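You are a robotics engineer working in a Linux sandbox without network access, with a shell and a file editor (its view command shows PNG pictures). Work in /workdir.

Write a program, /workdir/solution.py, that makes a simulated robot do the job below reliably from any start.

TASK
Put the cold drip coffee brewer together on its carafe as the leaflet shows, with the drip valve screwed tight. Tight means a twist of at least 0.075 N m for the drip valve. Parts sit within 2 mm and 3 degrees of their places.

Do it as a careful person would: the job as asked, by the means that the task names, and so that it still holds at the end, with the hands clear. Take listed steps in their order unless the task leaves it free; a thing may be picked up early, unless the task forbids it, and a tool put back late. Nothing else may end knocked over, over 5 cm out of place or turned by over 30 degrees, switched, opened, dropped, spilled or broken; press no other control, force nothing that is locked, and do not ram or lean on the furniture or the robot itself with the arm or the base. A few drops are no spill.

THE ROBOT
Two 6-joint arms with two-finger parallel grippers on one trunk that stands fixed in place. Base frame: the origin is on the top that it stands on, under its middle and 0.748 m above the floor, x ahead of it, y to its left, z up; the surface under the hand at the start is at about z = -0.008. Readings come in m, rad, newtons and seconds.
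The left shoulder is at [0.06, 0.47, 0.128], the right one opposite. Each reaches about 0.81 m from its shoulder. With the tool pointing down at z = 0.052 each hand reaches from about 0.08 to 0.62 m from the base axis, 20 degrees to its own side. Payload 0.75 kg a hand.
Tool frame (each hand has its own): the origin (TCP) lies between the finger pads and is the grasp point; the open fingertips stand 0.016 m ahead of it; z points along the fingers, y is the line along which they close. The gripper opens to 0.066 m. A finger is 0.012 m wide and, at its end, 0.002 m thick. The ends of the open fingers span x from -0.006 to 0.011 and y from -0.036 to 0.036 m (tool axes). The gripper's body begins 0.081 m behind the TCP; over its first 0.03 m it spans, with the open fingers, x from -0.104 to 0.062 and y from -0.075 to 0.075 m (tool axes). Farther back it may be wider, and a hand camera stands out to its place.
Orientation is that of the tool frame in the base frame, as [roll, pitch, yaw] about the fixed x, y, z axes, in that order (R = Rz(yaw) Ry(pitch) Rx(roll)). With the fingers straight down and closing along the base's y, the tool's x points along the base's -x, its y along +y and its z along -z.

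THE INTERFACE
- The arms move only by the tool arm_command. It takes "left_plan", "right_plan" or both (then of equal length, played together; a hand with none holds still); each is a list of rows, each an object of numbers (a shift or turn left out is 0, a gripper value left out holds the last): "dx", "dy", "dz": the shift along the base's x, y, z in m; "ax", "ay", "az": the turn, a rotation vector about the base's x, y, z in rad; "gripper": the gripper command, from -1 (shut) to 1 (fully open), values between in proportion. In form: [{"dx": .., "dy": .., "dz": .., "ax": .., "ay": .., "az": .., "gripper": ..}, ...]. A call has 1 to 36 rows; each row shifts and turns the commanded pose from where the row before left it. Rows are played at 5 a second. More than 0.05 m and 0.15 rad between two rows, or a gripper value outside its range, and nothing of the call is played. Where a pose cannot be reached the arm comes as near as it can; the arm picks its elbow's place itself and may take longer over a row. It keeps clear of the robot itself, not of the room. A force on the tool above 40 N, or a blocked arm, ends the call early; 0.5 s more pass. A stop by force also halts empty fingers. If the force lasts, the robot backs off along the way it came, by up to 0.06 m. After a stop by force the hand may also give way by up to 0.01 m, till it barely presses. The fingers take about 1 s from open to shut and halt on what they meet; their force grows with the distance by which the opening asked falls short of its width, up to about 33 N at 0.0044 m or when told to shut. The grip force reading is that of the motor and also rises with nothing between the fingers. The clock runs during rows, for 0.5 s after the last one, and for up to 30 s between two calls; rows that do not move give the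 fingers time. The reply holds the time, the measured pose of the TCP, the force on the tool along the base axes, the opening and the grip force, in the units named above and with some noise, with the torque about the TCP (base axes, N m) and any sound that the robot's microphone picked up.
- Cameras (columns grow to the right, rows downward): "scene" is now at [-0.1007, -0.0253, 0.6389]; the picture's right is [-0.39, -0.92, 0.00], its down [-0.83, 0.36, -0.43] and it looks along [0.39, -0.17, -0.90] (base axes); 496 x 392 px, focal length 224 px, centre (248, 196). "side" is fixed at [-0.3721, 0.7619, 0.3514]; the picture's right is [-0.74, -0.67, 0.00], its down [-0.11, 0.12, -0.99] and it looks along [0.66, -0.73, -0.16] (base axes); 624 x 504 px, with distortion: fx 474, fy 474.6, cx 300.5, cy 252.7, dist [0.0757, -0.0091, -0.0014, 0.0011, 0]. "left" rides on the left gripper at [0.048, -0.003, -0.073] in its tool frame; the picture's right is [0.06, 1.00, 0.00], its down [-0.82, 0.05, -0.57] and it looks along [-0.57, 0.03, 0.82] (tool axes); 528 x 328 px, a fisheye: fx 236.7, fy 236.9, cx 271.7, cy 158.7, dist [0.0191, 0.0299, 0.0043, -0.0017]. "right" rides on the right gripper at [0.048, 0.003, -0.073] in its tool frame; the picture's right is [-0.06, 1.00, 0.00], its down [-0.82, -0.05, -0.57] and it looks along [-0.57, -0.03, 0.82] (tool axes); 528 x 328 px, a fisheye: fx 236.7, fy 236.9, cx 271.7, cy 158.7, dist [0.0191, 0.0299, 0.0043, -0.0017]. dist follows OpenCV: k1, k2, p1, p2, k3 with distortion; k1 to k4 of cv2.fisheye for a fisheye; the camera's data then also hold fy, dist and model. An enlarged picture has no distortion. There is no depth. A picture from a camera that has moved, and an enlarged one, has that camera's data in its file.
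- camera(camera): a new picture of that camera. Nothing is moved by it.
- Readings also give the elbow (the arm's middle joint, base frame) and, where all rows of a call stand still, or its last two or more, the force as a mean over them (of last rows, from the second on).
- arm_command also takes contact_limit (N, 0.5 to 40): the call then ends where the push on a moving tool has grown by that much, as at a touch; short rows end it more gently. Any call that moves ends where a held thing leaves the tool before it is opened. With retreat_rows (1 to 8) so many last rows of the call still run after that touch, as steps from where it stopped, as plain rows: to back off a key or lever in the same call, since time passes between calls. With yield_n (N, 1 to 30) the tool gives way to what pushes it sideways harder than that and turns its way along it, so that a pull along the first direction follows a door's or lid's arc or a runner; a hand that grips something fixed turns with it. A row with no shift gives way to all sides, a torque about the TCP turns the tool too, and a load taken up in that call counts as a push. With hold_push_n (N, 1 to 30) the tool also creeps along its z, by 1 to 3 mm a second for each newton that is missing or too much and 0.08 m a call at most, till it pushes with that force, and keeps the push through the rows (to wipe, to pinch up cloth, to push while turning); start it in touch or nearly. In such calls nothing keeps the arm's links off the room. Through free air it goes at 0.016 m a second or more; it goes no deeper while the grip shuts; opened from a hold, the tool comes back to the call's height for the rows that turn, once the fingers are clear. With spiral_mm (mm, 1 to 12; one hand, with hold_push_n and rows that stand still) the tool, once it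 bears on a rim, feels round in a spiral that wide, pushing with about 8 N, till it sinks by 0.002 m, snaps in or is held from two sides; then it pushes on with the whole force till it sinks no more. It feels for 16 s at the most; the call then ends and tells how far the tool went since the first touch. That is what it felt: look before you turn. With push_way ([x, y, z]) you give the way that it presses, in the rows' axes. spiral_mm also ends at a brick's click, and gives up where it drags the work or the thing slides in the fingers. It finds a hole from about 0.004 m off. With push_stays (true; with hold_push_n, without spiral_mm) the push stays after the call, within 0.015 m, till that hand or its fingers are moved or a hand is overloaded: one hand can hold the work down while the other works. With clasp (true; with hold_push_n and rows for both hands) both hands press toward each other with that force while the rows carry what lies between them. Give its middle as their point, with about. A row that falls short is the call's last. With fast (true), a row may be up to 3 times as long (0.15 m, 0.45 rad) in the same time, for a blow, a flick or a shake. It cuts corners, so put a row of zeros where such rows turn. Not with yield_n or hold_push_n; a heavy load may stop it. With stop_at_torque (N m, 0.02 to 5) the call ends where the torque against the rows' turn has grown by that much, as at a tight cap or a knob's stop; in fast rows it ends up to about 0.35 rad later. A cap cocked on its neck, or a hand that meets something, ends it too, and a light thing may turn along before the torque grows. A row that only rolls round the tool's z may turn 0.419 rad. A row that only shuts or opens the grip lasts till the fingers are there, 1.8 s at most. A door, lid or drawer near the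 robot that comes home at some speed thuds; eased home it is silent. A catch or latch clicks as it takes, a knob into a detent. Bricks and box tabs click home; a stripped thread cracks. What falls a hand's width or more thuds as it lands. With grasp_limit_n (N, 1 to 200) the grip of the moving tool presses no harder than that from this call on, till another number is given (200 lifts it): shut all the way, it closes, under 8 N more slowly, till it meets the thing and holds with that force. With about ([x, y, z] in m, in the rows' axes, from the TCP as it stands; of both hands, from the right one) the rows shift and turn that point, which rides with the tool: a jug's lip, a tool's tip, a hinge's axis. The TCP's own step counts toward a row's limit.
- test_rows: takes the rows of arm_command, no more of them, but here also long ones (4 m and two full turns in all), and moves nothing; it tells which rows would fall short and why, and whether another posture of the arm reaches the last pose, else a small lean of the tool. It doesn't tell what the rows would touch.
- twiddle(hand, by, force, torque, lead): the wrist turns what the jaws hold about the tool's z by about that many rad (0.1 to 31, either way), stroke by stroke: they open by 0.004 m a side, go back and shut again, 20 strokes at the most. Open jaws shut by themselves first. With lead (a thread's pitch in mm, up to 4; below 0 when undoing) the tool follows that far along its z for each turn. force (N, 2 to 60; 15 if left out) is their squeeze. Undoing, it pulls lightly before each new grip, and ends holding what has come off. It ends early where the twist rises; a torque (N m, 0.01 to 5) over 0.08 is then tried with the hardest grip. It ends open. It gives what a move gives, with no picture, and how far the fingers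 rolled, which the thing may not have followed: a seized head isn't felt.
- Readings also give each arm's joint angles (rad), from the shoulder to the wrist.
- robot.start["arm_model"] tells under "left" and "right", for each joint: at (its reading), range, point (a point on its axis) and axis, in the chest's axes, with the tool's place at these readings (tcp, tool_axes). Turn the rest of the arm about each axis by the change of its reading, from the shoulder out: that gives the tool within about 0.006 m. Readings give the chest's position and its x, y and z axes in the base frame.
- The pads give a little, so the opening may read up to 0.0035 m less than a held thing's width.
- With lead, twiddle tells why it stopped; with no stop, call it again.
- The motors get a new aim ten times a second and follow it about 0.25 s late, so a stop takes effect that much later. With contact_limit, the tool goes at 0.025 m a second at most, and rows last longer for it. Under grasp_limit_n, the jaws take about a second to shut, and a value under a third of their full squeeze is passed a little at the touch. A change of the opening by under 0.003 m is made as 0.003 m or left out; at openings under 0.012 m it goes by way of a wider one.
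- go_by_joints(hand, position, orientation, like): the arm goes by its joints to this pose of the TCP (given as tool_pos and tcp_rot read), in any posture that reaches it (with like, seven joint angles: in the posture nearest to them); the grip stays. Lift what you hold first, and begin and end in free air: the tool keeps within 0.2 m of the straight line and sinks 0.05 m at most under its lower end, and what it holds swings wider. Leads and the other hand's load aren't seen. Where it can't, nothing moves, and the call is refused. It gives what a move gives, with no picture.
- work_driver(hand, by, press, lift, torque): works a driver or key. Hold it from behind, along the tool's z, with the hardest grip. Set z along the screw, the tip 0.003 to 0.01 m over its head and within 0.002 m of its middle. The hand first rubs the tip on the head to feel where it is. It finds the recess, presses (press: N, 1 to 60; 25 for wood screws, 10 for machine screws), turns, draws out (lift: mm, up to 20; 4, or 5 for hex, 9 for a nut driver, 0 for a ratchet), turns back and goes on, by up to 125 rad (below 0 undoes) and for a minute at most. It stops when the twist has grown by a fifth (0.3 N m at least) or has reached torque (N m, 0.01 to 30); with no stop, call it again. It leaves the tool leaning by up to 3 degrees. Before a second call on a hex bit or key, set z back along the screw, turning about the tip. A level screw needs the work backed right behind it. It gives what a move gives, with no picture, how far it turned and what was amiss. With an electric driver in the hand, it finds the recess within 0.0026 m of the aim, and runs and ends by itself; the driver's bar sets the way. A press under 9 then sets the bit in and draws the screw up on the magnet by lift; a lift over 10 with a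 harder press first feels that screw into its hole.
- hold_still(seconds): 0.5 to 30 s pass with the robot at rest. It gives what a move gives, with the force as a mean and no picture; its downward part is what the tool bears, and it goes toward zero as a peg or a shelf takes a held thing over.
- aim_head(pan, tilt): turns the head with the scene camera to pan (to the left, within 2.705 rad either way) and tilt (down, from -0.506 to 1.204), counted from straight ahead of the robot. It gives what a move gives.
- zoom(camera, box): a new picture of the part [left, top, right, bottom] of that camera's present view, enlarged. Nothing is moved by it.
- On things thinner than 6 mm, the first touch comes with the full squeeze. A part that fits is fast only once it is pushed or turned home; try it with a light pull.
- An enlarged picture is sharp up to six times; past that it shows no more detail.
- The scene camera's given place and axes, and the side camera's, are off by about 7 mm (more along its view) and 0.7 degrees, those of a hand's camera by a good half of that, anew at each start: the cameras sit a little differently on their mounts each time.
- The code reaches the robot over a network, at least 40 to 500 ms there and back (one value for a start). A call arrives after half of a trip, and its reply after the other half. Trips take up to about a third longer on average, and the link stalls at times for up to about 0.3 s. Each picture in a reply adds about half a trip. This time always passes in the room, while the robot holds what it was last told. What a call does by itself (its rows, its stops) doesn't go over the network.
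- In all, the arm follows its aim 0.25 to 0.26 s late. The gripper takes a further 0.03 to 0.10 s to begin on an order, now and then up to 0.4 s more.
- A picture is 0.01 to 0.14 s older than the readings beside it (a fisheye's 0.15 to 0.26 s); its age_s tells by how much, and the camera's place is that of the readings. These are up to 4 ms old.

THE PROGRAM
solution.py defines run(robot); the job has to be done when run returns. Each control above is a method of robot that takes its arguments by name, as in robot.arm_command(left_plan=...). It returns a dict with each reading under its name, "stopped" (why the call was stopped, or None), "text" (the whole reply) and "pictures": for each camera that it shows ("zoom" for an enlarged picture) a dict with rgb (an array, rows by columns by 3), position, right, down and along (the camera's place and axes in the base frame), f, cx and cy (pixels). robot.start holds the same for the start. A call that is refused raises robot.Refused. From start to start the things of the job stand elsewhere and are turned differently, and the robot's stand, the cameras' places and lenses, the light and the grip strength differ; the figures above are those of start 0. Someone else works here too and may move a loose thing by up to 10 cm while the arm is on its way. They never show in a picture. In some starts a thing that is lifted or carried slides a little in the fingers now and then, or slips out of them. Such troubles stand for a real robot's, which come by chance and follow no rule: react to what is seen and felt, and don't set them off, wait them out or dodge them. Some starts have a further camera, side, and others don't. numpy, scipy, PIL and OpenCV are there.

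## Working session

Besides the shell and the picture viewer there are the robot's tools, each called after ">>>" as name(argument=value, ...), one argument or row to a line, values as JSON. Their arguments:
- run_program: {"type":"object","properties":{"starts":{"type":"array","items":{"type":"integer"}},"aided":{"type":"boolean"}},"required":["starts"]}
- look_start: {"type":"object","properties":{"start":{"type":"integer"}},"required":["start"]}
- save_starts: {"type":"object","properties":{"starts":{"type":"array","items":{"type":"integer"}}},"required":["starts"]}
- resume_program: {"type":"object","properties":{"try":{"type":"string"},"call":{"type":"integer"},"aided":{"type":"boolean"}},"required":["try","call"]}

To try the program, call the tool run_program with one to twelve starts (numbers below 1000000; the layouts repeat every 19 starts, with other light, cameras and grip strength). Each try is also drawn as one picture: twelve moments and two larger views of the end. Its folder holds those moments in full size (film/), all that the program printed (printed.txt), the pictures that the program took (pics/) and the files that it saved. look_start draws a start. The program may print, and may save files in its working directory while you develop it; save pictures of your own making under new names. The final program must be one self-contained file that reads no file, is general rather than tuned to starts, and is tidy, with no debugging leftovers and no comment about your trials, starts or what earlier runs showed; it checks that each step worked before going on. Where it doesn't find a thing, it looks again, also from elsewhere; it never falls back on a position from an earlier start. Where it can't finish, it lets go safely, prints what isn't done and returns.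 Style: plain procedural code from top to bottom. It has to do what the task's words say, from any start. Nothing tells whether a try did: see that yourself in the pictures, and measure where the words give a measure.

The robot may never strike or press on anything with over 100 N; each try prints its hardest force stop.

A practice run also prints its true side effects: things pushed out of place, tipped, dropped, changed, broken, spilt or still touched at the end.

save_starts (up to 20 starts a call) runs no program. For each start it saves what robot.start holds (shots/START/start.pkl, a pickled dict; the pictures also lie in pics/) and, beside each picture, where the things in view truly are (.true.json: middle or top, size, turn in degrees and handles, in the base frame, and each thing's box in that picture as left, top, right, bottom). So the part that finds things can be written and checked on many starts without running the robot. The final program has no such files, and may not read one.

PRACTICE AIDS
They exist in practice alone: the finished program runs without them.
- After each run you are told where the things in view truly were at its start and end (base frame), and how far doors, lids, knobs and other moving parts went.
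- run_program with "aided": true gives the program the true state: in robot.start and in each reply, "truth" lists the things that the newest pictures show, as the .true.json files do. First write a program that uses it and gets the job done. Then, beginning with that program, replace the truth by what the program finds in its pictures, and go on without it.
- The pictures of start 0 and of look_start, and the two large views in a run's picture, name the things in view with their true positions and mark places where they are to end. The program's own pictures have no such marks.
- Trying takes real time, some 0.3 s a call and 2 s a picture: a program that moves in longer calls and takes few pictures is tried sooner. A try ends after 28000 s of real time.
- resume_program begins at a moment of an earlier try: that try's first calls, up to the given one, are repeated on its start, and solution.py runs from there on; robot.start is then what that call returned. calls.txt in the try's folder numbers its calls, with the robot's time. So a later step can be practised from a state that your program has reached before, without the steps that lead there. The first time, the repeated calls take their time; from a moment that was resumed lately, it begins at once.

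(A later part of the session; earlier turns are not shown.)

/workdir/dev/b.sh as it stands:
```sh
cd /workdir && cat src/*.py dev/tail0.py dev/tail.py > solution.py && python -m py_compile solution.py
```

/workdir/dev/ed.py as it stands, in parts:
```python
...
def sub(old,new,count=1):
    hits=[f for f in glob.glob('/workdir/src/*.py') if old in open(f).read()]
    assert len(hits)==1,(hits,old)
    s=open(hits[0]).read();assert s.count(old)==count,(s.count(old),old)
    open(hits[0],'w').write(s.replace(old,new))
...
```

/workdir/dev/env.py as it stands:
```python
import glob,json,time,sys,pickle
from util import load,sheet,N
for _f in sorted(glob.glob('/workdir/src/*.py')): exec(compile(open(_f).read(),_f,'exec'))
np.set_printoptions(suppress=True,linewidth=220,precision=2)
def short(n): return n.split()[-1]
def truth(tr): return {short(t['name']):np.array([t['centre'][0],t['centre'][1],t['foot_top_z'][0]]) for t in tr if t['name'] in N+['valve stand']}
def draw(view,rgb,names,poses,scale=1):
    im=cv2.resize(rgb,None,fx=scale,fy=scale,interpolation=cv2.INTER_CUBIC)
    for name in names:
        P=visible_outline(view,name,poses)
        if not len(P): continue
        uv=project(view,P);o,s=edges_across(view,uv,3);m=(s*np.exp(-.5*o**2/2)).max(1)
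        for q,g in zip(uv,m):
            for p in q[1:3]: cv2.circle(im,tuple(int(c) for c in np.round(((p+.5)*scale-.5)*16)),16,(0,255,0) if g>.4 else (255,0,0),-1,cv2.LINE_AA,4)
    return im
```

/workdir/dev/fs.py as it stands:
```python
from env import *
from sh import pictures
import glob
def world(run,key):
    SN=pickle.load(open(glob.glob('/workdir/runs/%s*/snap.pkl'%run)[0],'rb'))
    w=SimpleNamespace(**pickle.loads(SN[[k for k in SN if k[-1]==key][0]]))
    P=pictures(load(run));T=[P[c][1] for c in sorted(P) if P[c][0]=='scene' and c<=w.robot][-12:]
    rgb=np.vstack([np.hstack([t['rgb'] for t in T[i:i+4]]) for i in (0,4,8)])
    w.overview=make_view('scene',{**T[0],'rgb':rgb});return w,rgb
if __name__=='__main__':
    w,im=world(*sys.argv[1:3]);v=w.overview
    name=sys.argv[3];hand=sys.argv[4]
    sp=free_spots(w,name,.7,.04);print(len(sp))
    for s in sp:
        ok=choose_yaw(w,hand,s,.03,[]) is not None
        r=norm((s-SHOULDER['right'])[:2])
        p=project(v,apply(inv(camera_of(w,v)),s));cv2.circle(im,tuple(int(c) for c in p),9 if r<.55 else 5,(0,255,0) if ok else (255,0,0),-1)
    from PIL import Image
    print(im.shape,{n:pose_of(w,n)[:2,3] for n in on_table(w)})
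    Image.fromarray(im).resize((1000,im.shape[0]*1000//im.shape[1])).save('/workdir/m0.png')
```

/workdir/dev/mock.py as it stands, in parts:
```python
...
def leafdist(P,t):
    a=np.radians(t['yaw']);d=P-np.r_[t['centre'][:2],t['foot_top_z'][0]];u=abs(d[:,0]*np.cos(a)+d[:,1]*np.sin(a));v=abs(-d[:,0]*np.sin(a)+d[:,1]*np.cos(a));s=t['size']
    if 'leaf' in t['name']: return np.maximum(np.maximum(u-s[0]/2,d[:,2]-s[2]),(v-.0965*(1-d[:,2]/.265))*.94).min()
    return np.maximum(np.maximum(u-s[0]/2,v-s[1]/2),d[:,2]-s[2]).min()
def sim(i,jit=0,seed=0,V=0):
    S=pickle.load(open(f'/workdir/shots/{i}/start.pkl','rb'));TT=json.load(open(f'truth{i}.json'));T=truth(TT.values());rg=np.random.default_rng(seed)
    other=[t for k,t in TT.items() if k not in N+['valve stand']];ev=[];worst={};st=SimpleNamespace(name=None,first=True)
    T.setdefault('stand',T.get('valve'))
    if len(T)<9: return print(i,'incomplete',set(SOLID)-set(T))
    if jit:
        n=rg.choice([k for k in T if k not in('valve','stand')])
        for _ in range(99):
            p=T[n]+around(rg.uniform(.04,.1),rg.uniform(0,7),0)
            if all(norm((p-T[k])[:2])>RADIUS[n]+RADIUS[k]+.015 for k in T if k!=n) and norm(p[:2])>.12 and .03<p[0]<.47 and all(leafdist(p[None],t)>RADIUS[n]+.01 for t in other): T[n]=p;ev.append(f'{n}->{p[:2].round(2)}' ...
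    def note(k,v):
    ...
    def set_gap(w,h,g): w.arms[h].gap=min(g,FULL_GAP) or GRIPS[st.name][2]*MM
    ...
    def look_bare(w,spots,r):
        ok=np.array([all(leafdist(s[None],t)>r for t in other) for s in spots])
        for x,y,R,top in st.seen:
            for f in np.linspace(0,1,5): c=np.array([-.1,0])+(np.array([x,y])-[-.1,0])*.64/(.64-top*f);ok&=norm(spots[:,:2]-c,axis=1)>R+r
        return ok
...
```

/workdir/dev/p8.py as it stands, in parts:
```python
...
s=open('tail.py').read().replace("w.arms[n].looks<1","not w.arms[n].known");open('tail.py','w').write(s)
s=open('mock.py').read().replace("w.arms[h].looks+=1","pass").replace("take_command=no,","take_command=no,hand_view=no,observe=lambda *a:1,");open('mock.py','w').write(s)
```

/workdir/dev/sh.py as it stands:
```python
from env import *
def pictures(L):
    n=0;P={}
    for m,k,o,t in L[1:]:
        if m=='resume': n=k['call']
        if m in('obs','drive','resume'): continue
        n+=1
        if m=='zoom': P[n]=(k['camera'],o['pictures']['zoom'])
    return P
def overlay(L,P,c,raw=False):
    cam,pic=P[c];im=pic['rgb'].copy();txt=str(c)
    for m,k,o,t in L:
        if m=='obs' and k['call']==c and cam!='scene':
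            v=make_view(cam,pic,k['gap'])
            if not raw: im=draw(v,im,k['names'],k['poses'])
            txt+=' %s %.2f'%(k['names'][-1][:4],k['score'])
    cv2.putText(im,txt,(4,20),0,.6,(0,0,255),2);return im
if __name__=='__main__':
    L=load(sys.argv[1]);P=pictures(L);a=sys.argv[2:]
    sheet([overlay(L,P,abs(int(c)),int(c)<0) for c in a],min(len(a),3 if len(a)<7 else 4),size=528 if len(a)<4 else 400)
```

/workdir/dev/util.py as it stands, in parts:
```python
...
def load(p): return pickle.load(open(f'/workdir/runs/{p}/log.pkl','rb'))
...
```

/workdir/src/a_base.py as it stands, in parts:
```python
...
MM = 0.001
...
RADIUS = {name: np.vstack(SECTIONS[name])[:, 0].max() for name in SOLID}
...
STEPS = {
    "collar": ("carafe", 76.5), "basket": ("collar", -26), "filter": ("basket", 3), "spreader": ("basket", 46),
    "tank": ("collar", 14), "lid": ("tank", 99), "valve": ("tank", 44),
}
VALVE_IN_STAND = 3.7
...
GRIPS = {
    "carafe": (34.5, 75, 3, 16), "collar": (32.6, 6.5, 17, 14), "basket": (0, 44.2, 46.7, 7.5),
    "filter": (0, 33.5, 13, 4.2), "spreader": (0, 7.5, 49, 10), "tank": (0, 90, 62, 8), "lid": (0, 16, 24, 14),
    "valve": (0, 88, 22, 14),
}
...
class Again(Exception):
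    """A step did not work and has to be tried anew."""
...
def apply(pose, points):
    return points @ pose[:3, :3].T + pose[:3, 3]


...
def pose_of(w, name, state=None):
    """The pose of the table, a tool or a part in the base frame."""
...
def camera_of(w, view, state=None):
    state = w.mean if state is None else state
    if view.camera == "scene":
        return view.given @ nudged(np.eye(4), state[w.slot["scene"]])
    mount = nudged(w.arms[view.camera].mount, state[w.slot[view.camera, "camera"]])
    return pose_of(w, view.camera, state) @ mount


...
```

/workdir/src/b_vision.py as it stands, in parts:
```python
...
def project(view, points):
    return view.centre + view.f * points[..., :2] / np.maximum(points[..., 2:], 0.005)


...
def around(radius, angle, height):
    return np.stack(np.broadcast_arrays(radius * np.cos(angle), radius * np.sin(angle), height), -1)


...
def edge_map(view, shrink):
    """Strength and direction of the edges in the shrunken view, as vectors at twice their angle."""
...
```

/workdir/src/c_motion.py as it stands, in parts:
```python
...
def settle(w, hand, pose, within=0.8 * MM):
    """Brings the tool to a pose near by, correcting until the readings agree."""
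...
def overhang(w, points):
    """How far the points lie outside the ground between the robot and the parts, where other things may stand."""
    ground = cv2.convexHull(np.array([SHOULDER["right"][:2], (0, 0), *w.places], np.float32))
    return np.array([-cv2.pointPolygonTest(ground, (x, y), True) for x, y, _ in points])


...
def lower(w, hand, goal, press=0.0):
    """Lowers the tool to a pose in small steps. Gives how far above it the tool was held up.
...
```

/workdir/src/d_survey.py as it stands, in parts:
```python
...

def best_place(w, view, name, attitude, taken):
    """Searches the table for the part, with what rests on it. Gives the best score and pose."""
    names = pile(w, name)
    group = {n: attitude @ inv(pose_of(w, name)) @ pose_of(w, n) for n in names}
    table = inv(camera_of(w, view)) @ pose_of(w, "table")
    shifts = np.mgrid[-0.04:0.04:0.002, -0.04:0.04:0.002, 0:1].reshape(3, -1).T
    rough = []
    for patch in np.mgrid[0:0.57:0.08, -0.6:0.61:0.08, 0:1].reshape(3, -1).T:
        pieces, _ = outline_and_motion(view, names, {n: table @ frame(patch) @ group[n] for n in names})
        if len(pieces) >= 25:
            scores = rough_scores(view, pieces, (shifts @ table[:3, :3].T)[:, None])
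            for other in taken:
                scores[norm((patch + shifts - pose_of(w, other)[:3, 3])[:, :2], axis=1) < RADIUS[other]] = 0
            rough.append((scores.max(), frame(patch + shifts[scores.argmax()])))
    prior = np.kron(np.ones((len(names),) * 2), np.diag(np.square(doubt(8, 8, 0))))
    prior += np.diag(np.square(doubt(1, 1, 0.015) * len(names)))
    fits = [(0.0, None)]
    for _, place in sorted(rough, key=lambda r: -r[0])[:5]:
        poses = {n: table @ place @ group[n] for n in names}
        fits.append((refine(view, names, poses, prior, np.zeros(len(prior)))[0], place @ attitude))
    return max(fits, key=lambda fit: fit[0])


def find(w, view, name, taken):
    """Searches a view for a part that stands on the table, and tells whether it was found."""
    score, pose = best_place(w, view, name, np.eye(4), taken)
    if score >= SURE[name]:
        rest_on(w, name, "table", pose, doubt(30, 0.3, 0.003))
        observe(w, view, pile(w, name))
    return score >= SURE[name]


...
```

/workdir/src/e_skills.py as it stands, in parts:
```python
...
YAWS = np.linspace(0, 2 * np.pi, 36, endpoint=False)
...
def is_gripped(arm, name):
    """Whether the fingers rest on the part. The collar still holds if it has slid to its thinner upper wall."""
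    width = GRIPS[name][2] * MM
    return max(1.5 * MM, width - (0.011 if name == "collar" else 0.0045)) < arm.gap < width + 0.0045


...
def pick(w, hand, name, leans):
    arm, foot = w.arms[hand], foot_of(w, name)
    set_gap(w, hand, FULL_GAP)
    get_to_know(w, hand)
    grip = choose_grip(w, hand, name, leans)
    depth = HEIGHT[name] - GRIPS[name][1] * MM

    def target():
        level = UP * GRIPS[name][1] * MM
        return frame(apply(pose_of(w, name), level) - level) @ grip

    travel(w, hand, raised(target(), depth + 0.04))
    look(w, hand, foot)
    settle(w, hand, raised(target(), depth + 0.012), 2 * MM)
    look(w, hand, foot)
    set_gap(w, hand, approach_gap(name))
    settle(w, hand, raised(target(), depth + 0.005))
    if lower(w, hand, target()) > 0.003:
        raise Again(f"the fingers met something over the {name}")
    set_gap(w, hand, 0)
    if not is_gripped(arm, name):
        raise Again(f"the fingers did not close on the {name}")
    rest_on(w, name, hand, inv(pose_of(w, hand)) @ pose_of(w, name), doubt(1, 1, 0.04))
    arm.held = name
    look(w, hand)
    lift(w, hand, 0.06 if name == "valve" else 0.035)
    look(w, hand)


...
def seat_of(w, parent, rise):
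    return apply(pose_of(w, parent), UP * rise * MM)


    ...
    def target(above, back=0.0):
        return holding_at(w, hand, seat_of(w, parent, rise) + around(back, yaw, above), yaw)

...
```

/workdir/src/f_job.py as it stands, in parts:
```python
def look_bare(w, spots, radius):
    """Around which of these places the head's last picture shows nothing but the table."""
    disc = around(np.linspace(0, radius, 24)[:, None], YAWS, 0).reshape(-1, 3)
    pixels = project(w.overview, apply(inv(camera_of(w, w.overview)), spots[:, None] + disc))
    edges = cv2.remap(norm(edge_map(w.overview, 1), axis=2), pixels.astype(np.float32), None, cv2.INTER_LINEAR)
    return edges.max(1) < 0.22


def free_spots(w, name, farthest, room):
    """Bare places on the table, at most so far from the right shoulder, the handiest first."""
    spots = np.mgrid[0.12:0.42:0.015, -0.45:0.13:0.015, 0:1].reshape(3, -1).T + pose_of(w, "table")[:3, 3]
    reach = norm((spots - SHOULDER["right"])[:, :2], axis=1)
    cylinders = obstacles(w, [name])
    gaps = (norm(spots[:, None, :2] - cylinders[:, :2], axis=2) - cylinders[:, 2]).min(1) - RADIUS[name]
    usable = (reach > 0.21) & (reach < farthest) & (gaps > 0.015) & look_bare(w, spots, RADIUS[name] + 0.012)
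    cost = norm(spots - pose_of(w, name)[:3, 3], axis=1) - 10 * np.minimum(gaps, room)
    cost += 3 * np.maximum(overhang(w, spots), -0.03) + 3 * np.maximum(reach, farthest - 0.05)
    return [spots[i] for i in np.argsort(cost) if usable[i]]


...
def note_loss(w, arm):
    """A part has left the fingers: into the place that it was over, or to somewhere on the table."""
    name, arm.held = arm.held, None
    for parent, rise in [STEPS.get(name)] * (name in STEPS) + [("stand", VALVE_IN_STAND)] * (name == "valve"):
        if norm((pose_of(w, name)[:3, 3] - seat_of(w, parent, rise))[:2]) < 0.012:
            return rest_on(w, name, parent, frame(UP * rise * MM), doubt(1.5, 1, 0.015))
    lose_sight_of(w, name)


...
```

View /workdir/m0.png

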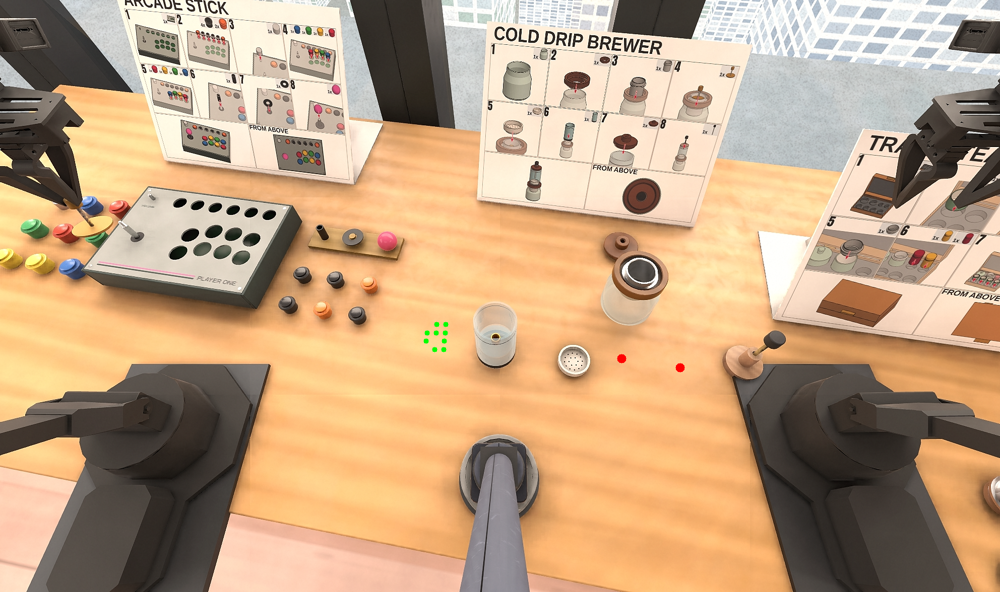

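```bash
cd /workdir/dev && cat > fs2.py <<'E'
from fs import *
from mock import leafdist
import os,re
for d in sorted(glob.glob('/workdir/runs/02[0-3]*')):
    run=os.path.basename(d)
    try: w,im=world(run,'basket')
    except Exception as e: continue
    i=int(run.split('start')[1])%19;TT=json.load(open(f'truth{i}.json'));other=[t for k,t in TT.items() if k not in N+['valve stand']]
    spots = np.mgrid[0.12:0.42:0.015, -0.45:0.4:0.015, 0:1].reshape(3, -1).T + pose_of(w, "table")[:3, 3]
    disc = around(np.linspace(0, .032, 24)[:, None], YAWS, 0).reshape(-1, 3)
    pixels = project(w.overview, apply(inv(camera_of(w, w.overview)), spots[:, None] + disc))
    e = cv2.remap(norm(edge_map(w.overview, 1), axis=2), pixels.astype(np.float32), None, cv2.INTER_LINEAR).max(1)
    do=np.array([min(leafdist(s[None],t) for t in other) for s in spots])
    dp=np.min([norm(spots[:,:2]-p-[.02,0],axis=1) for p in w.places],0)
    free=(do>.06)&(dp>.1)&(abs(spots[:,1])<.28)
    print(run,'free',free.sum(),np.percentile(e[free],[10,50,80,95]),'on things',np.percentile(e[do<.01],[0,3,10,50]) if (do<.01).any() else '', 'all',np.percentile(e,[10,20]),'overh',overhang(w,spots[do<.0]).min().round(3))
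E
python fs2.py
```

```text
020_start3 free 105 [0.16 0.22 0.27 0.34] on things [0.67 0.68 0.71 0.79] all [0.22 0.29] overh 0.066
021_start4 free 176 [0.14 0.2  0.29 0.36] on things [0.56 0.58 0.63 0.79] all [0.19 0.26] overh 0.043
021_start5 free 106 [0.25 0.31 0.39 0.42] on things [0.71 0.71 0.73 0.76] all [0.3  0.36] overh 0.121
022_start6 free 66 [0.15 0.18 0.22 0.28] on things [0.69 0.75 0.76 0.79] all [0.2  0.26] overh 0.157
022_start7 free 279 [0.19 0.29 0.36 0.41] on things [0.69 0.71 0.73 0.8 ] all [0.22 0.28] overh 0.195
022_start9 free 217 [0.2  0.23 0.28 0.7 ] on things [0.7  0.75 0.76 0.8 ] all [0.22 0.25] overh 0.095
023_start10 free 190 [0.14 0.17 0.24 0.37] on things [0.67 0.7  0.73 0.78] all [0.17 0.22] overh 0.117
023_start11 free 73 [0.17 0.22 0.26 0.33] on things [0.69 0.69 0.73 0.79] all [0.23 0.3 ] overh 0.101
023_start12 free 168 [0.16 0.23 0.31 0.7 ] on things [0.72 0.72 0.75 0.78] all [0.19 0.26] overh 0.205
023_start13 free 173 [0.1  0.14 0.18 0.25] on things [0.69 0.71 0.73 0.76] all [0.13 0.17] overh 0.215
023_start14 free 89 [0.27 0.34 0.4  0.62] on things [0.67 0.68 0.71 0.79] all [0.35 0.41] overh 0.116
023_start8 free 154 [0.15 0.19 0.23 0.33] on things [0.61 0.66 0.68 0.75] all [0.19 0.23] overh 0.048
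```

```bash
cd /workdir/dev && cat ed.py && python - <<'E'
from ed import *
sub('return edges.max(1) < 0.22','return edges.max(1) < 0.48')
sub('''    usable = (reach > 0.21) & (reach < farthest) & (gaps > 0.015) & look_bare(w, spots, RADIUS[name] + 0.012)
    cost = norm(spots - pose_of(w, name)[:3, 3], axis=1) - 10 * np.minimum(gaps, room)
    cost += 3 * np.maximum(overhang(w, spots), -0.03) + 3 * np.maximum(reach, farthest - 0.05)
''','''    outside, bare = overhang(w, spots), look_bare(w, spots, RADIUS[name] + 0.012)
    usable = (reach > 0.21) & (reach < farthest) & (gaps > 0.015) & (outside < 0.03) & bare
    cost = norm(spots - pose_of(w, name)[:3, 3], axis=1) - 10 * np.minimum(gaps, room)
    cost += 3 * np.maximum(outside, -0.03) + 3 * np.maximum(reach, farthest - 0.05)
''')
sub('"basket": (0, 44.2, 46.7, 7.5)','"basket": (0, 44.7, 46.7, 6)')
sub('''    if lower(w, hand, target()) > 0.003:
        raise Again(f"the fingers met something over the {name}")
    set_gap(w, hand, 0)
    if not is_gripped(arm, name):
        raise Again(f"the fingers did not close on the {name}")
''','''    short = lower(w, hand, target())
    if short > 3 * MM:
        raise Again(f"the fingers met something over the {name}")
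    if short < -1.3 * MM:
        settle(w, hand, target(), 0.5 * MM)
    set_gap(w, hand, 0)
    if not is_gripped(arm, name) or arm.gap > (GRIPS[name][2] + 1.5) * MM:
        raise Again(f"the fingers did not close on the {name} where they should")
''')
sub('''    for parent, rise in [STEPS.get(name)] * (name in STEPS) + [("stand", VALVE_IN_STAND)] * (name == "valve"):
        if norm((pose_of(w, name)[:3, 3] - seat_of(w, parent, rise))[:2]) < 0.012:
''','''    for part, (parent, rise) in [*STEPS.items(), ("valve", ("stand", VALVE_IN_STAND))]:
        if part == name and norm((pose_of(w, name)[:3, 3] - seat_of(w, parent, rise))[:2]) < 0.012:
''')
sub('def best_place(w, view, name, attitude, taken):','def best_place(w, view, name, taken):')
sub('{n: attitude @ inv(pose_of(w, name))','{n: inv(pose_of(w, name))')
sub('[0], place @ attitude))','[0], place))')
sub('best_place(w, view, name, np.eye(4), taken)','best_place(w, view, name, taken)')
E
bash b.sh; time python mock.py 0 1 2>&1 | tail -22
```

```text
import glob
def sub(old,new,count=1):
    hits=[f for f in glob.glob('/workdir/src/*.py') if old in open(f).read()]
    assert len(hits)==1,(hits,old)
    s=open(hits[0]).read();assert s.count(old)==count,(s.count(old),old)
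    open(hits[0],'w').write(s.replace(old,new))
def func(name,new):
    import re
    for f in glob.glob('/workdir/src/*.py'):
        s=open(f).read();m=re.search(r'^def %s\(.*?(?=^def |^# ---|^[A-Z_]+ =|\Z)'%name,s,re.S|re.M)
        if m: open(f,'w').write(s[:m.start()]+(new.strip('\n')+'\n\n\n' if new else '')+s[m.end():]);return
    raise KeyError(name)
0 0 r:col r:bas l:fil.3 r:fil l:spr.3 r:spr r:tan r:lid r:val {'tea': (0.011, 'valve')}
1 0 r:col r:bas l:fil.2 r:fil r:spr r:tan r:lid r:val 
2 0 r:car [ 0.12 -0.23] r:col l:bas.3 r:bas l:fil.2 r:fil l:spr.2 r:spr r:tan r:lid r:val 
3 0 r:car [ 0.14 -0.15] r:col r:bas l:fil.2 r:fil r:spr r:tan r:lid r:val 
4 0 r:car [ 0.12 -0.12] r:col r:bas l:fil.3 r:fil r:spr r:tan r:lid r:val 
5 0 l:col.2 r:col r:bas l:fil.2 r:fil r:spr l:tan.3 r:tan.1 r:lid r:val 
6 0 r:car [ 0.27 -0.29] l:col.2 r:col r:bas r:fil l:spr.3 r:spr r:tan r:lid r:val 
7 0 r:car.5 [ 0.15 -0.23] r:col r:bas r:fil r:spr r:tan r:lid r:val 
8 0 r:col r:bas l:fil.3 r:fil l:spr.2 r:spr r:tan r:lid r:val 
9 0 r:col r:bas.1 r:fil l:spr.3 r:spr r:tan r:lid.1 r:val 
10 0 r:car [ 0.27 -0.21] l:col.3 r:col r:bas l:fil.3 r:fil r:spr r:tan r:lid r:val 
11 0 r:car [ 0.14 -0.18] r:col r:bas.2 l:fil.2 r:fil l:spr.3 r:spr r:tan r:lid r:val 
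12 0 r:col r:bas l:fil.2 r:fil r:spr r:tan r:lid r:val 
13 0 r:car [ 0.27 -0.29] r:col r:bas l:fil.2 r:fil r:spr r:tan r:lid r:val 
14 0 l:col.3 r:col r:bas l:fil.3 r:fil r:spr r:tan r:lid r:val.1 
15 0 r:col r:bas l:fil.2 r:fil l:spr.3 r:spr r:tan l:lid.3 r:lid r:val 
16 0 r:car [ 0.2 -0.3] l:col.2 r:col l:bas.2 r:bas l:fil.2 r:fil r:spr.2 r:tan r:lid r:val 
17 0 r:car [ 0.14 -0.14] l:col.2 r:col l:bas.2 r:bas l:fil.3 r:fil r:spr.2 r:tan r:lid r:val 
18 0 r:col r:bas l:fil.2 r:fil r:spr.2 r:tan r:lid r:val 
real	1m51.565s
user	1m51.223s
sys	0m0.084s
```

>>> run_program(
  starts=[14,15,16,17,18,19,20,21,22,23,27],
  aided=true,
)

```text
start 14: the program ran to its end; ended at 753 s after 448 calls; force stops 0; side effects: none; picture: runs/024_start14/film.png
truly, at the start (base frame, m): glass carafe middle [0.279, -0.215, 0.036], turned 155.0 degrees; wooden collar middle [0.176, 0.147, 0.005], turned 109.0 degrees; grounds basket middle [0.303, -0.07, 0.02], turned -171.0 degrees; mesh filter middle [0.447, 0.041, 0.014], turned -83.0 degrees; drip spreader middle [0.171, -0.116, 0.002], turned 152.0 degrees; drip tank middle [0.193, 0.006, 0.047], turned 65.0 degrees; wooden tank lid middle [0.396, -0.222, 0.007], turned -124.0 degrees; drip valve middle [0.168, -0.382, 0.049], turned 81.0 degrees; arcade stick case middle [0.388, 0.538, 0.039], turned -100.0 degrees; shaft sleeve middle [0.418, 0.325, 0.016], turned 80.0 degrees; small black button middle [0.331, 0.345, 0.006], turned 80.0 degrees; small black button middle [0.271, 0.355, 0.006], turned 80.0 degrees; dust washer middle [0.409, 0.268, 0.015], turned 80.0 degrees; small black button middle [0.321, 0.285, 0.006], turned 80.0 degrees; peg board middle [0.408, 0.266, 0.006], turned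 -100.0 degrees; small orange button middle [0.261, 0.295, 0.006], turned 80.0 degrees
truly, at the end (base frame, m): glass carafe middle [0.279, -0.216, 0.036], turned 155.0 degrees; wooden collar middle [0.279, -0.216, 0.082], turned -15.0 degrees; grounds basket middle [0.28, -0.216, 0.071], turned 178.0 degrees; mesh filter middle [0.28, -0.216, 0.068], turned 157.0 degrees; drip spreader middle [0.28, -0.216, 0.1], turned 130.0 degrees; drip tank middle [0.28, -0.215, 0.138], turned 31.0 degrees; wooden tank lid middle [0.279, -0.215, 0.197], turned 133.0 degrees; drip valve middle [0.28, -0.215, 0.177], turned -123.0 degrees; tea set leaflet middle [0.308, -0.68, 0.126], turned -100.0 degrees; small black button middle [0.271, 0.355, 0.006], turned 80.0 degrees; valve stand middle [0.17, -0.382, 0.016], turned -99.0 degrees; arcade stick case middle [0.388, 0.538, 0.039], turned -100.0 degrees; small black button middle [0.331, 0.345, 0.006], turned 80.0 degrees; small orange button middle [0.261, 0.295, 0.006], turned 80.0 degrees; small black button middle [0.321, 0.285, 0.006], turned 80.0 degrees; shaft sleeve middle [0.418, 0.325, 0.016], turned 80.0 degrees
The brewer is put together and its valve is tight.
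real 1116 s, calls 900 s

start 15: the program ran to its end; ended at 694 s after 404 calls; force stops 0; side effects: none; picture: runs/024_start15/film.png
truly, at the start (base frame, m): glass carafe middle [0.205, -0.105, 0.041], turned -40.0 degrees; wooden collar middle [0.252, 0.026, 0.01], turned -84.0 degrees; grounds basket middle [0.335, -0.077, 0.025], turned 5.0 degrees; mesh filter middle [0.259, 0.209, 0.019], turned 19.0 degrees; drip spreader middle [0.425, 0.15, 0.007], turned -179.0 degrees; drip tank middle [0.414, -0.176, 0.052], turned 18.0 degrees; wooden tank lid middle [0.431, 0.013, 0.012], turned -44.0 degrees; drip valve middle [0.233, -0.288, 0.054], turned 59.0 degrees; valve stand middle [0.234, -0.288, 0.021], turned -121.0 degrees; ball top middle [0.398, 0.272, 0.023], turned 89.0 degrees; small orange button middle [0.309, 0.281, 0.011], turned 89.0 degrees; small black button middle [0.248, 0.283, 0.011], turned 89.0 degrees; dust washer middle [0.4, 0.338, 0.02], turned 89.0 degrees; small black button middle [0.311, 0.342, 0.011], turned 89.0 degrees; peg board middle [0.4, 0.336, 0.011], turned -91.0 degrees; brewer leaflet middle [0.628, -0.079, 0.131], turned -91.0 degrees
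truly, at the end (base frame, m): glass carafe middle [0.206, -0.106, 0.041], turned -42.0 degrees; wooden collar middle [0.207, -0.107, 0.087], turned -86.0 degrees; grounds basket middle [0.207, -0.107, 0.076], turned 10.0 degrees; mesh filter middle [0.206, -0.107, 0.073], turned -15.0 degrees; drip spreader middle [0.207, -0.107, 0.105], turned 26.0 degrees; drip tank middle [0.207, -0.106, 0.143], turned -68.0 degrees; wooden tank lid middle [0.208, -0.106, 0.202], turned -111.0 degrees; drip valve middle [0.207, -0.106, 0.182], turned 15.0 degrees; small black button middle [0.251, 0.405, 0.011], turned 89.0 degrees; small black button middle [0.312, 0.403, 0.011], turned 89.0 degrees; small orange button middle [0.25, 0.344, 0.011], turned 89.0 degrees; small black button middle [0.311, 0.342, 0.011], turned 89.0 degrees; shaft sleeve middle [0.401, 0.396, 0.021], turned 89.0 degrees; tea set leaflet middle [0.435, -0.615, 0.131], turned -91.0 degrees; arcade stick case middle [0.341, 0.603, 0.044], turned -91.0 degrees; dust washer middle [0.4, 0.338, 0.02], turned 89.0 degrees
The brewer is put together and its valve is tight.
real 998 s, calls 811 s

start 16: the program ran to its end; ended at 855 s after 480 calls; force stops 0; side effects: none; picture: runs/024_start16/film.png
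truly, at the start (base frame, m): glass carafe middle [0.378, -0.1, 0.042], turned -128.0 degrees; wooden collar middle [0.325, 0.077, 0.011], turned -105.0 degrees; grounds basket middle [0.438, 0.131, 0.026], turned 123.0 degrees; mesh filter middle [0.46, 0.043, 0.02], turned 112.0 degrees; drip spreader middle [0.214, 0.088, 0.008], turned 67.0 degrees; drip tank middle [0.214, -0.165, 0.053], turned -2.0 degrees; wooden tank lid middle [0.14, -0.036, 0.013], turned -169.0 degrees; drip valve middle [0.327, -0.28, 0.055], turned 121.0 degrees; valve stand middle [0.328, -0.279, 0.022], turned -59.0 degrees; ball top middle [0.408, 0.289, 0.024], turned 87.0 degrees; small orange button middle [0.32, 0.301, 0.012], turned 87.0 degrees; small black button middle [0.259, 0.304, 0.012], turned 87.0 degrees; dust washer middle [0.412, 0.355, 0.021], turned 87.0 degrees; small black button middle [0.323, 0.362, 0.012], turned 87.0 degrees; small orange button middle [0.262, 0.365, 0.012], turned 87.0 degrees; peg board middle [0.412, 0.353, 0.012], turned -93.0 degrees
truly, at the end (base frame, m): glass carafe middle [0.196, -0.298, 0.042], turned -132.0 degrees; wooden collar middle [0.197, -0.298, 0.088], turned -70.0 degrees; grounds basket middle [0.197, -0.298, 0.077], turned 32.0 degrees; mesh filter middle [0.197, -0.298, 0.074], turned -43.0 degrees; drip spreader middle [0.197, -0.297, 0.106], turned 95.0 degrees; drip tank middle [0.197, -0.297, 0.144], turned -143.0 degrees; wooden tank lid middle [0.198, -0.298, 0.203], turned 91.0 degrees; drip valve middle [0.197, -0.297, 0.183], turned -99.0 degrees; small black button middle [0.266, 0.426, 0.012], turned 87.0 degrees; small black button middle [0.326, 0.422, 0.012], turned 87.0 degrees; tea set leaflet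 middle [0.42, -0.599, 0.132], turned -93.0 degrees; small orange button middle [0.262, 0.365, 0.012], turned 87.0 degrees; small black button middle [0.323, 0.362, 0.012], turned 87.0 degrees; shaft sleeve middle [0.415, 0.413, 0.022], turned 87.0 degrees; small black button middle [0.259, 0.304, 0.012], turned 87.0 degrees; arcade stick case middle [0.361, 0.621, 0.045], turned -93.0 degrees
The brewer is put together and its valve is tight.
real 1104 s, calls 902 s

start 17: the program ran to its end; ended at 775 s after 423 calls; force stops 0; side effects: none; picture: runs/024_start17/film.png
truly, at the start (base frame, m): glass carafe middle [0.275, 0.007, 0.038], turned -64.0 degrees; wooden collar middle [0.152, 0.163, 0.007], turned 80.0 degrees; grounds basket middle [0.373, 0.121, 0.022], turned 84.0 degrees; mesh filter middle [0.478, 0.141, 0.015], turned -71.0 degrees; drip spreader middle [0.415, -0.007, 0.004], turned -101.0 degrees; drip tank middle [0.27, -0.194, 0.048], turned -162.0 degrees; wooden tank lid middle [0.399, -0.1, 0.008], turned 114.0 degrees; drip valve middle [0.376, -0.216, 0.051], turned 91.0 degrees; ball top middle [0.399, 0.274, 0.02], turned 90.0 degrees; small orange button middle [0.31, 0.281, 0.008], turned 90.0 degrees; valve stand middle [0.377, -0.216, 0.018], turned -89.0 degrees; small black button middle [0.249, 0.282, 0.008], turned 90.0 degrees; dust washer middle [0.4, 0.34, 0.016], turned 90.0 degrees; small black button middle [0.311, 0.342, 0.008], turned 90.0 degrees; peg board middle [0.4, 0.338, 0.008], turned -90.0 degrees; small orange button middle [0.25, 0.343, 0.008], turned 90.0 degrees
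truly, at the end (base frame, m): glass carafe middle [0.139, -0.134, 0.038], turned -55.0 degrees; wooden collar middle [0.139, -0.133, 0.084], turned 34.0 degrees; grounds basket middle [0.14, -0.133, 0.073], turned -20.0 degrees; mesh filter middle [0.139, -0.132, 0.069], turned -114.0 degrees; drip spreader middle [0.14, -0.133, 0.101], turned -74.0 degrees; drip tank middle [0.139, -0.132, 0.139], turned -146.0 degrees; wooden tank lid middle [0.139, -0.132, 0.198], turned 50.0 degrees; drip valve middle [0.139, -0.132, 0.179], turned 27.0 degrees; small black button middle [0.25, 0.404, 0.008], turned 90.0 degrees; small black button middle [0.311, 0.403, 0.008], turned 90.0 degrees; small orange button middle [0.25, 0.343, 0.008], turned 90.0 degrees; small black button middle [0.311, 0.342, 0.008], turned 90.0 degrees; shaft sleeve middle [0.4, 0.398, 0.018], turned 90.0 degrees; arcade stick case middle [0.337, 0.603, 0.041], turned -90.0 degrees; tea set leaflet middle [0.45, -0.613, 0.128], turned -90.0 degrees; dust washer middle [0.4, 0.34, 0.016], turned 90.0 degrees
The brewer is put together and its valve is tight.
real 1020 s, calls 831 s

start 18: the program ran to its end; ended at 602 s after 404 calls; force stops 0; side effects: none; picture: runs/024_start18/film.png
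truly, at the start (base frame, m): glass carafe middle [0.217, -0.216, 0.033], turned -30.0 degrees; wooden collar middle [0.136, 0.103, 0.002], turned 14.0 degrees; grounds basket middle [0.174, -0.009, 0.017], turned 36.0 degrees; mesh filter middle [0.357, 0.04, 0.01], turned 56.0 degrees; drip spreader middle [0.267, 0.083, -0.001], turned -111.0 degrees; drip tank middle [0.359, -0.083, 0.043], turned 81.0 degrees; wooden tank lid middle [0.448, -0.246, 0.003], turned 132.0 degrees; drip valve middle [0.351, -0.216, 0.046], turned 98.0 degrees; valve stand middle [0.352, -0.215, 0.013], turned -82.0 degrees; small orange button middle [0.324, 0.315, 0.003], turned 89.0 degrees; small black button middle [0.263, 0.316, 0.003], turned 89.0 degrees; ball top middle [0.413, 0.306, 0.015], turned 89.0 degrees; brewer leaflet middle [0.621, -0.084, 0.123], turned -92.0 degrees; tea set leaflet middle [0.452, -0.581, 0.123], turned -91.0 degrees; small black button middle [0.325, 0.376, 0.003], turned 89.0 degrees; small orange button middle [0.264, 0.377, 0.003], turned 89.0 degrees
truly, at the end (base frame, m): glass carafe middle [0.217, -0.216, 0.033], turned -30.0 degrees; wooden collar middle [0.217, -0.215, 0.079], turned 164.0 degrees; grounds basket middle [0.218, -0.215, 0.068], turned 16.0 degrees; mesh filter middle [0.219, -0.214, 0.064], turned -14.0 degrees; drip spreader middle [0.218, -0.215, 0.096], turned -120.0 degrees; drip tank middle [0.218, -0.216, 0.134], turned -19.0 degrees; wooden tank lid middle [0.218, -0.216, 0.193], turned 32.0 degrees; drip valve middle [0.218, -0.216, 0.177], turned 116.0 degrees; small black button middle [0.265, 0.438, 0.003], turned 89.0 degrees; small black button middle [0.326, 0.437, 0.003], turned 89.0 degrees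; small orange button middle [0.264, 0.377, 0.003], turned 89.0 degrees; tea set leaflet middle [0.452, -0.581, 0.123], turned -91.0 degrees; small black button middle [0.325, 0.376, 0.003], turned 89.0 degrees; shaft sleeve middle [0.415, 0.43, 0.013], turned 89.0 degrees; small black button middle [0.263, 0.316, 0.003], turned 89.0 degrees; small orange button middle [0.324, 0.315, 0.003], turned 89.0 degrees
Not done: fit the valve, screw the valve tight (I cannot find the valve).
real 811 s, calls 607 s

start 19: the program ran to its end; ended at 678 s after 371 calls; force stops 0; side effects: none; picture: runs/024_start19/film.png
truly, at the start (base frame, m): glass carafe middle [0.133, -0.227, 0.035], turned -19.0 degrees; wooden collar middle [0.184, -0.097, 0.004], turned 153.0 degrees; grounds basket middle [0.292, -0.099, 0.018], turned 164.0 degrees; mesh filter middle [0.335, 0.04, 0.012], turned 157.0 degrees; drip spreader middle [0.444, 0.006, 0.001], turned -74.0 degrees; drip tank middle [0.319, -0.276, 0.045], turned -141.0 degrees; wooden tank lid middle [0.191, -0.365, 0.005], turned 86.0 degrees; drip valve middle [0.352, -0.43, 0.048], turned 57.0 degrees; arcade stick case middle [0.361, 0.508, 0.038], turned -96.0 degrees; shaft sleeve middle [0.405, 0.297, 0.015], turned 84.0 degrees; small black button middle [0.317, 0.312, 0.005], turned 84.0 degrees; small black button middle [0.256, 0.318, 0.005], turned 84.0 degrees; arcade stick leaflet middle [0.663, 0.477, 0.125], turned -96.0 degrees; dust washer middle [0.399, 0.24, 0.013], turned 84.0 degrees; small black button middle [0.311, 0.251, 0.005], turned 84.0 degrees; peg board middle [0.399, 0.238, 0.005], turned -96.0 degrees
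truly, at the end (base frame, m): glass carafe middle [0.134, -0.226, 0.035], turned -20.0 degrees; wooden collar middle [0.134, -0.226, 0.081], turned 151.0 degrees; grounds basket middle [0.135, -0.226, 0.069], turned 172.0 degrees; mesh filter middle [0.135, -0.225, 0.066], turned 125.0 degrees; drip spreader middle [0.135, -0.226, 0.098], turned 175.0 degrees; drip tank middle [0.134, -0.225, 0.136], turned -117.0 degrees; wooden tank lid middle [0.134, -0.225, 0.195], turned 149.0 degrees; drip valve middle [0.134, -0.225, 0.176], turned -17.0 degrees; arcade stick case middle [0.361, 0.508, 0.038], turned -96.0 degrees; valve stand middle [0.352, -0.43, 0.015], turned -123.0 degrees; small black button middle [0.256, 0.318, 0.005], turned 84.0 degrees; small black button middle [0.317, 0.312, 0.005], turned 84.0 degrees; tea set leaflet middle [0.36, -0.713, 0.125], turned -96.0 degrees; small orange button middle [0.25, 0.257, 0.005], turned 84.0 degrees; shaft sleeve middle [0.405, 0.297, 0.015], turned 84.0 degrees; small black button middle [0.311, 0.251, 0.005], turned 84.0 degrees
The brewer is put together and its valve is tight.
real 998 s, calls 813 s

start 20: the program ran to its end; ended at 636 s after 336 calls; force stops 0; side effects: none; picture: runs/024_start20/film.png
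truly, at the start (base frame, m): glass carafe middle [0.302, -0.255, 0.038], turned 84.0 degrees; wooden collar middle [0.238, -0.096, 0.007], turned -61.0 degrees; grounds basket middle [0.362, -0.151, 0.021], turned 119.0 degrees; mesh filter middle [0.373, 0.045, 0.015], turned -122.0 degrees; drip spreader middle [0.388, -0.063, 0.004], turned 115.0 degrees; drip tank middle [0.188, -0.223, 0.048], turned -110.0 degrees; wooden tank lid middle [0.027, -0.163, 0.008], turned -34.0 degrees; drip valve middle [0.271, -0.466, 0.051], turned 93.0 degrees; arcade stick case middle [0.411, 0.461, 0.041], turned -104.0 degrees; valve stand middle [0.272, -0.466, 0.018], turned -87.0 degrees; small black button middle [0.339, 0.273, 0.008], turned 76.0 degrees; shaft sleeve middle [0.424, 0.246, 0.018], turned 76.0 degrees; brewer leaflet middle [0.522, -0.238, 0.128], turned -102.0 degrees; small black button middle [0.28, 0.287, 0.008], turned 76.0 degrees; arcade stick leaflet middle [0.705, 0.388, 0.128], turned -104.0 degrees; small black button middle [0.324, 0.213, 0.008], turned 76.0 degrees
truly, at the end (base frame, m): glass carafe middle [0.303, -0.255, 0.038], turned 82.0 degrees; wooden collar middle [0.304, -0.255, 0.084], turned -65.0 degrees; grounds basket middle [0.304, -0.255, 0.072], turned 175.0 degrees; mesh filter middle [0.303, -0.256, 0.069], turned -77.0 degrees; drip spreader middle [0.304, -0.255, 0.101], turned 91.0 degrees; drip tank middle [0.304, -0.255, 0.139], turned -50.0 degrees; wooden tank lid middle [0.305, -0.255, 0.198], turned 46.0 degrees; drip valve middle [0.304, -0.255, 0.179], turned 93.0 degrees; valve stand middle [0.272, -0.466, 0.018], turned -87.0 degrees; arcade stick case middle [0.411, 0.461, 0.041], turned -104.0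 degrees; small black button middle [0.28, 0.287, 0.008], turned 76.0 degrees; tea set leaflet middle [0.238, -0.748, 0.128], turned -104.0 degrees; small black button middle [0.339, 0.273, 0.008], turned 76.0 degrees; small orange button middle [0.265, 0.228, 0.008], turned 76.0 degrees; small black button middle [0.324, 0.213, 0.008], turned 76.0 degrees; shaft sleeve middle [0.424, 0.246, 0.018], turned 76.0 degrees
The brewer is put together and its valve is tight.
real 940 s, calls 752 s

start 21: the program ran to its end; ended at 707 s after 433 calls; force stops 0; side effects: none; picture: runs/024_start21/film.png
truly, at the start (base frame, m): glass carafe middle [0.373, -0.097, 0.037], turned 129.0 degrees; wooden collar middle [0.253, 0.038, 0.006], turned -109.0 degrees; grounds basket middle [0.441, 0.026, 0.021], turned 142.0 degrees; mesh filter middle [0.145, 0.18, 0.015], turned 52.0 degrees; drip spreader middle [0.348, 0.144, 0.003], turned 22.0 degrees; drip tank middle [0.42, -0.253, 0.048], turned -100.0 degrees; wooden tank lid middle [0.14, -0.138, 0.008], turned -71.0 degrees; drip valve middle [0.25, -0.282, 0.05], turned 81.0 degrees; small orange button middle [0.339, 0.267, 0.007], turned 86.0 degrees; ball top middle [0.428, 0.253, 0.019], turned 86.0 degrees; small black button middle [0.279, 0.271, 0.007], turned 86.0 degrees; valve stand middle [0.251, -0.282, 0.017], turned -99.0 degrees; small black button middle [0.344, 0.327, 0.007], turned 86.0 degrees; small orange button middle [0.283, 0.332, 0.007], turned 86.0 degrees; dust washer middle [0.432, 0.319, 0.016], turned 86.0 degrees; peg board middle [0.432, 0.317, 0.007], turned -94.0 degrees
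truly, at the end (base frame, m): glass carafe middle [0.289, -0.163, 0.037], turned 137.0 degrees; wooden collar middle [0.29, -0.162, 0.083], turned -130.0 degrees; grounds basket middle [0.291, -0.162, 0.072], turned 121.0 degrees; mesh filter middle [0.291, -0.162, 0.069], turned 11.0 degrees; drip spreader middle [0.29, -0.162, 0.101], turned -38.0 degrees; drip tank middle [0.29, -0.162, 0.139], turned 151.0 degrees; wooden tank lid middle [0.291, -0.162, 0.198], turned -110.0 degrees; drip valve middle [0.29, -0.162, 0.178], turned 87.0 degrees; small black button middle [0.287, 0.393, 0.007], turned 86.0 degrees; small black button middle [0.348, 0.388, 0.007], turned 86.0 degrees; small orange button middle [0.283, 0.332, 0.007], turned 86.0 degrees; tea set leaflet middle [0.422, -0.635, 0.127], turned -94.0 degrees; arcade stick case middle [0.387, 0.586, 0.04], turned -94.0 degrees; small black button middle [0.344, 0.327, 0.007], turned 86.0 degrees; valve stand middle [0.25, -0.282, 0.017], turned -99.0 degrees; small black button middle [0.279, 0.271, 0.007], turned 86.0 degrees
The brewer is put together and its valve is tight.
real 1001 s, calls 804 s

start 22: the program ran to its end; ended at 641 s after 372 calls; force stops 0; side effects: none; picture: runs/024_start22/film.png
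truly, at the start (base frame, m): glass carafe middle [0.343, 0.034, 0.037], turned -132.0 degrees; wooden collar middle [0.107, 0.099, 0.006], turned -92.0 degrees; grounds basket middle [0.25, -0.087, 0.021], turned 64.0 degrees; mesh filter middle [0.205, 0.195, 0.015], turned 172.0 degrees; drip spreader middle [0.133, -0.013, 0.003], turned 99.0 degrees; drip tank middle [0.407, -0.326, 0.048], turned 76.0 degrees; wooden tank lid middle [0.314, -0.173, 0.008], turned -8.0 degrees; drip valve middle [0.268, -0.31, 0.05], turned 116.0 degrees; tea set leaflet middle [0.434, -0.636, 0.127], turned -88.0 degrees; ball top middle [0.345, 0.248, 0.019], turned 92.0 degrees; valve stand middle [0.269, -0.31, 0.017], turned -64.0 degrees; small orange button middle [0.256, 0.252, 0.007], turned 92.0 degrees; brewer leaflet middle [0.564, -0.099, 0.127], turned -85.0 degrees; small black button middle [0.195, 0.25, 0.007], turned 92.0 degrees; dust washer middle [0.343, 0.314, 0.016], turned 92.0 degrees; peg board middle [0.343, 0.312, 0.007], turned -88.0 degrees
truly, at the end (base frame, m): glass carafe middle [0.135, -0.151, 0.037], turned 142.0 degrees; wooden collar middle [0.135, -0.15, 0.083], turned 104.0 degrees; grounds basket middle [0.135, -0.151, 0.072], turned 72.0 degrees; mesh filter middle [0.136, -0.15, 0.069], turned 170.0 degrees; drip spreader middle [0.136, -0.151, 0.101], turned -175.0 degrees; drip tank middle [0.135, -0.15, 0.139], turned -37.0 degrees; wooden tank lid middle [0.135, -0.149, 0.198], turned -18.0 degrees; drip valve middle [0.135, -0.15, 0.178], turned 120.0 degrees; arcade stick case middle [0.269, 0.575, 0.04], turned -88.0 degrees; small black button middle [0.252, 0.374, 0.007], turned 92.0 degrees; shaft sleeve middle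 [0.341, 0.372, 0.017], turned 92.0 degrees; small black button middle [0.191, 0.372, 0.007], turned 92.0 degrees; small black button middle [0.254, 0.313, 0.007], turned 92.0 degrees; tea set leaflet middle [0.434, -0.636, 0.127], turned -88.0 degrees; small orange button middle [0.193, 0.311, 0.007], turned 92.0 degrees; dust washer middle [0.343, 0.314, 0.016], turned 92.0 degrees
The brewer is put together and its valve is tight.
real 949 s, calls 767 s

start 23: the program ran to its end; ended at 714 s after 399 calls; force stops 0; side effects: none; picture: runs/024_start23/film.png
truly, at the start (base frame, m): glass carafe middle [0.221, -0.065, 0.038], turned 18.0 degrees; wooden collar middle [0.174, -0.255, 0.007], turned -137.0 degrees; grounds basket middle [0.143, 0.062, 0.021], turned 151.0 degrees; mesh filter middle [0.406, 0.012, 0.015], turned -133.0 degrees; drip spreader middle [0.255, 0.05, 0.004], turned 111.0 degrees; drip tank middle [0.351, -0.084, 0.048], turned -13.0 degrees; wooden tank lid middle [0.409, -0.288, 0.008], turned 93.0 degrees; drip valve middle [0.284, -0.271, 0.051], turned 92.0 degrees; brewer leaflet middle [0.561, 0.014, 0.128], turned -97.0 degrees; valve stand middle [0.285, -0.271, 0.018], turned -88.0 degrees; tea set leaflet middle [0.4, -0.601, 0.128], turned -93.0 degrees; ball top middle [0.392, 0.287, 0.02], turned 87.0 degrees; small orange button middle [0.304, 0.299, 0.008], turned 87.0 degrees; small black button middle [0.243, 0.302, 0.008], turned 87.0 degrees; dust washer middle [0.396, 0.353, 0.016], turned 87.0 degrees; peg board middle [0.396, 0.351, 0.008], turned -93.0 degrees
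truly, at the end (base frame, m): glass carafe middle [0.122, -0.122, 0.038], turned 36.0 degrees; wooden collar middle [0.123, -0.123, 0.084], turned 160.0 degrees; grounds basket middle [0.124, -0.123, 0.072], turned -91.0 degrees; mesh filter middle [0.124, -0.123, 0.069], turned -54.0 degrees; drip spreader middle [0.123, -0.123, 0.101], turned -31.0 degrees; drip tank middle [0.123, -0.122, 0.139], turned -2.0 degrees; wooden tank lid middle [0.124, -0.122, 0.198], turned 18.0 degrees; drip valve middle [0.123, -0.122, 0.179], turned 130.0 degrees; small black button middle [0.25, 0.424, 0.008], turned 87.0 degrees; tea set leaflet middle [0.4, -0.601, 0.128], turned -93.0 degrees; small black button middle [0.31, 0.421, 0.008], turned 87.0 degrees; small orange button middle [0.246, 0.363, 0.008], turned 87.0 degrees; small black button middle [0.307, 0.36, 0.008], turned 87.0 degrees; shaft sleeve middle [0.399, 0.411, 0.018], turned 87.0 degrees; arcade stick case middle [0.346, 0.619, 0.041], turned -93.0 degrees; small black button middle [0.243, 0.302, 0.008], turned 87.0 degrees
The brewer is put together and its valve is tight.
real 1011 s, calls 813 s

start 27: the program ran to its end; ended at 673 s after 376 calls; force stops 0; side effects: none; picture: runs/024_start27/film.png
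truly, at the start (base frame, m): glass carafe middle [0.071, -0.156, 0.034], turned -63.0 degrees; wooden collar middle [0.129, 0.014, 0.003], turned -146.0 degrees; grounds basket middle [0.261, -0.035, 0.017], turned 30.0 degrees; mesh filter middle [0.31, 0.045, 0.011], turned -96.0 degrees; drip spreader middle [0.317, 0.114, 0.0], turned -96.0 degrees; drip tank middle [0.28, -0.172, 0.044], turned 37.0 degrees; wooden tank lid middle [0.406, -0.177, 0.004], turned 117.0 degrees; drip valve middle [0.319, -0.335, 0.047], turned 78.0 degrees; shaft sleeve middle [0.421, 0.38, 0.014], turned 82.0 degrees; valve stand middle [0.32, -0.335, 0.014], turned -102.0 degrees; small black button middle [0.334, 0.399, 0.004], turned 82.0 degrees; arcade stick case middle [0.387, 0.593, 0.037], turned -98.0 degrees; dust washer middle [0.413, 0.323, 0.012], turned 82.0 degrees; small black button middle [0.274, 0.408, 0.004], turned 82.0 degrees; small black button middle [0.325, 0.338, 0.004], turned 82.0 degrees; peg board middle [0.412, 0.321, 0.004], turned -98.0 degrees
truly, at the end (base frame, m): glass carafe middle [0.071, -0.156, 0.034], turned -63.0 degrees; wooden collar middle [0.071, -0.155, 0.08], turned -13.0 degrees; grounds basket middle [0.071, -0.155, 0.068], turned 54.0 degrees; mesh filter middle [0.071, -0.154, 0.065], turned -106.0 degrees; drip spreader middle [0.07, -0.155, 0.097], turned -155.0 degrees; drip tank middle [0.071, -0.155, 0.135], turned 79.0 degrees; wooden tank lid middle [0.071, -0.156, 0.194], turned 47.0 degrees; drip valve middle [0.071, -0.155, 0.178], turned 48.0 degrees; tea set leaflet middle [0.33, -0.627, 0.124], turned -98.0 degrees; small black button middle [0.274, 0.408, 0.004], turned 82.0 degrees; small black button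 middle [0.334, 0.399, 0.004], turned 82.0 degrees; small orange button middle [0.265, 0.347, 0.004], turned 82.0 degrees; small black button middle [0.325, 0.338, 0.004], turned 82.0 degrees; valve stand middle [0.319, -0.337, 0.014], turned -103.0 degrees; arcade stick case middle [0.387, 0.593, 0.037], turned -98.0 degrees; shaft sleeve middle [0.421, 0.38, 0.014], turned 82.0 degrees
Not done: fit the valve, screw the valve tight (I cannot find the valve).
real 843 s, calls 656 s
```

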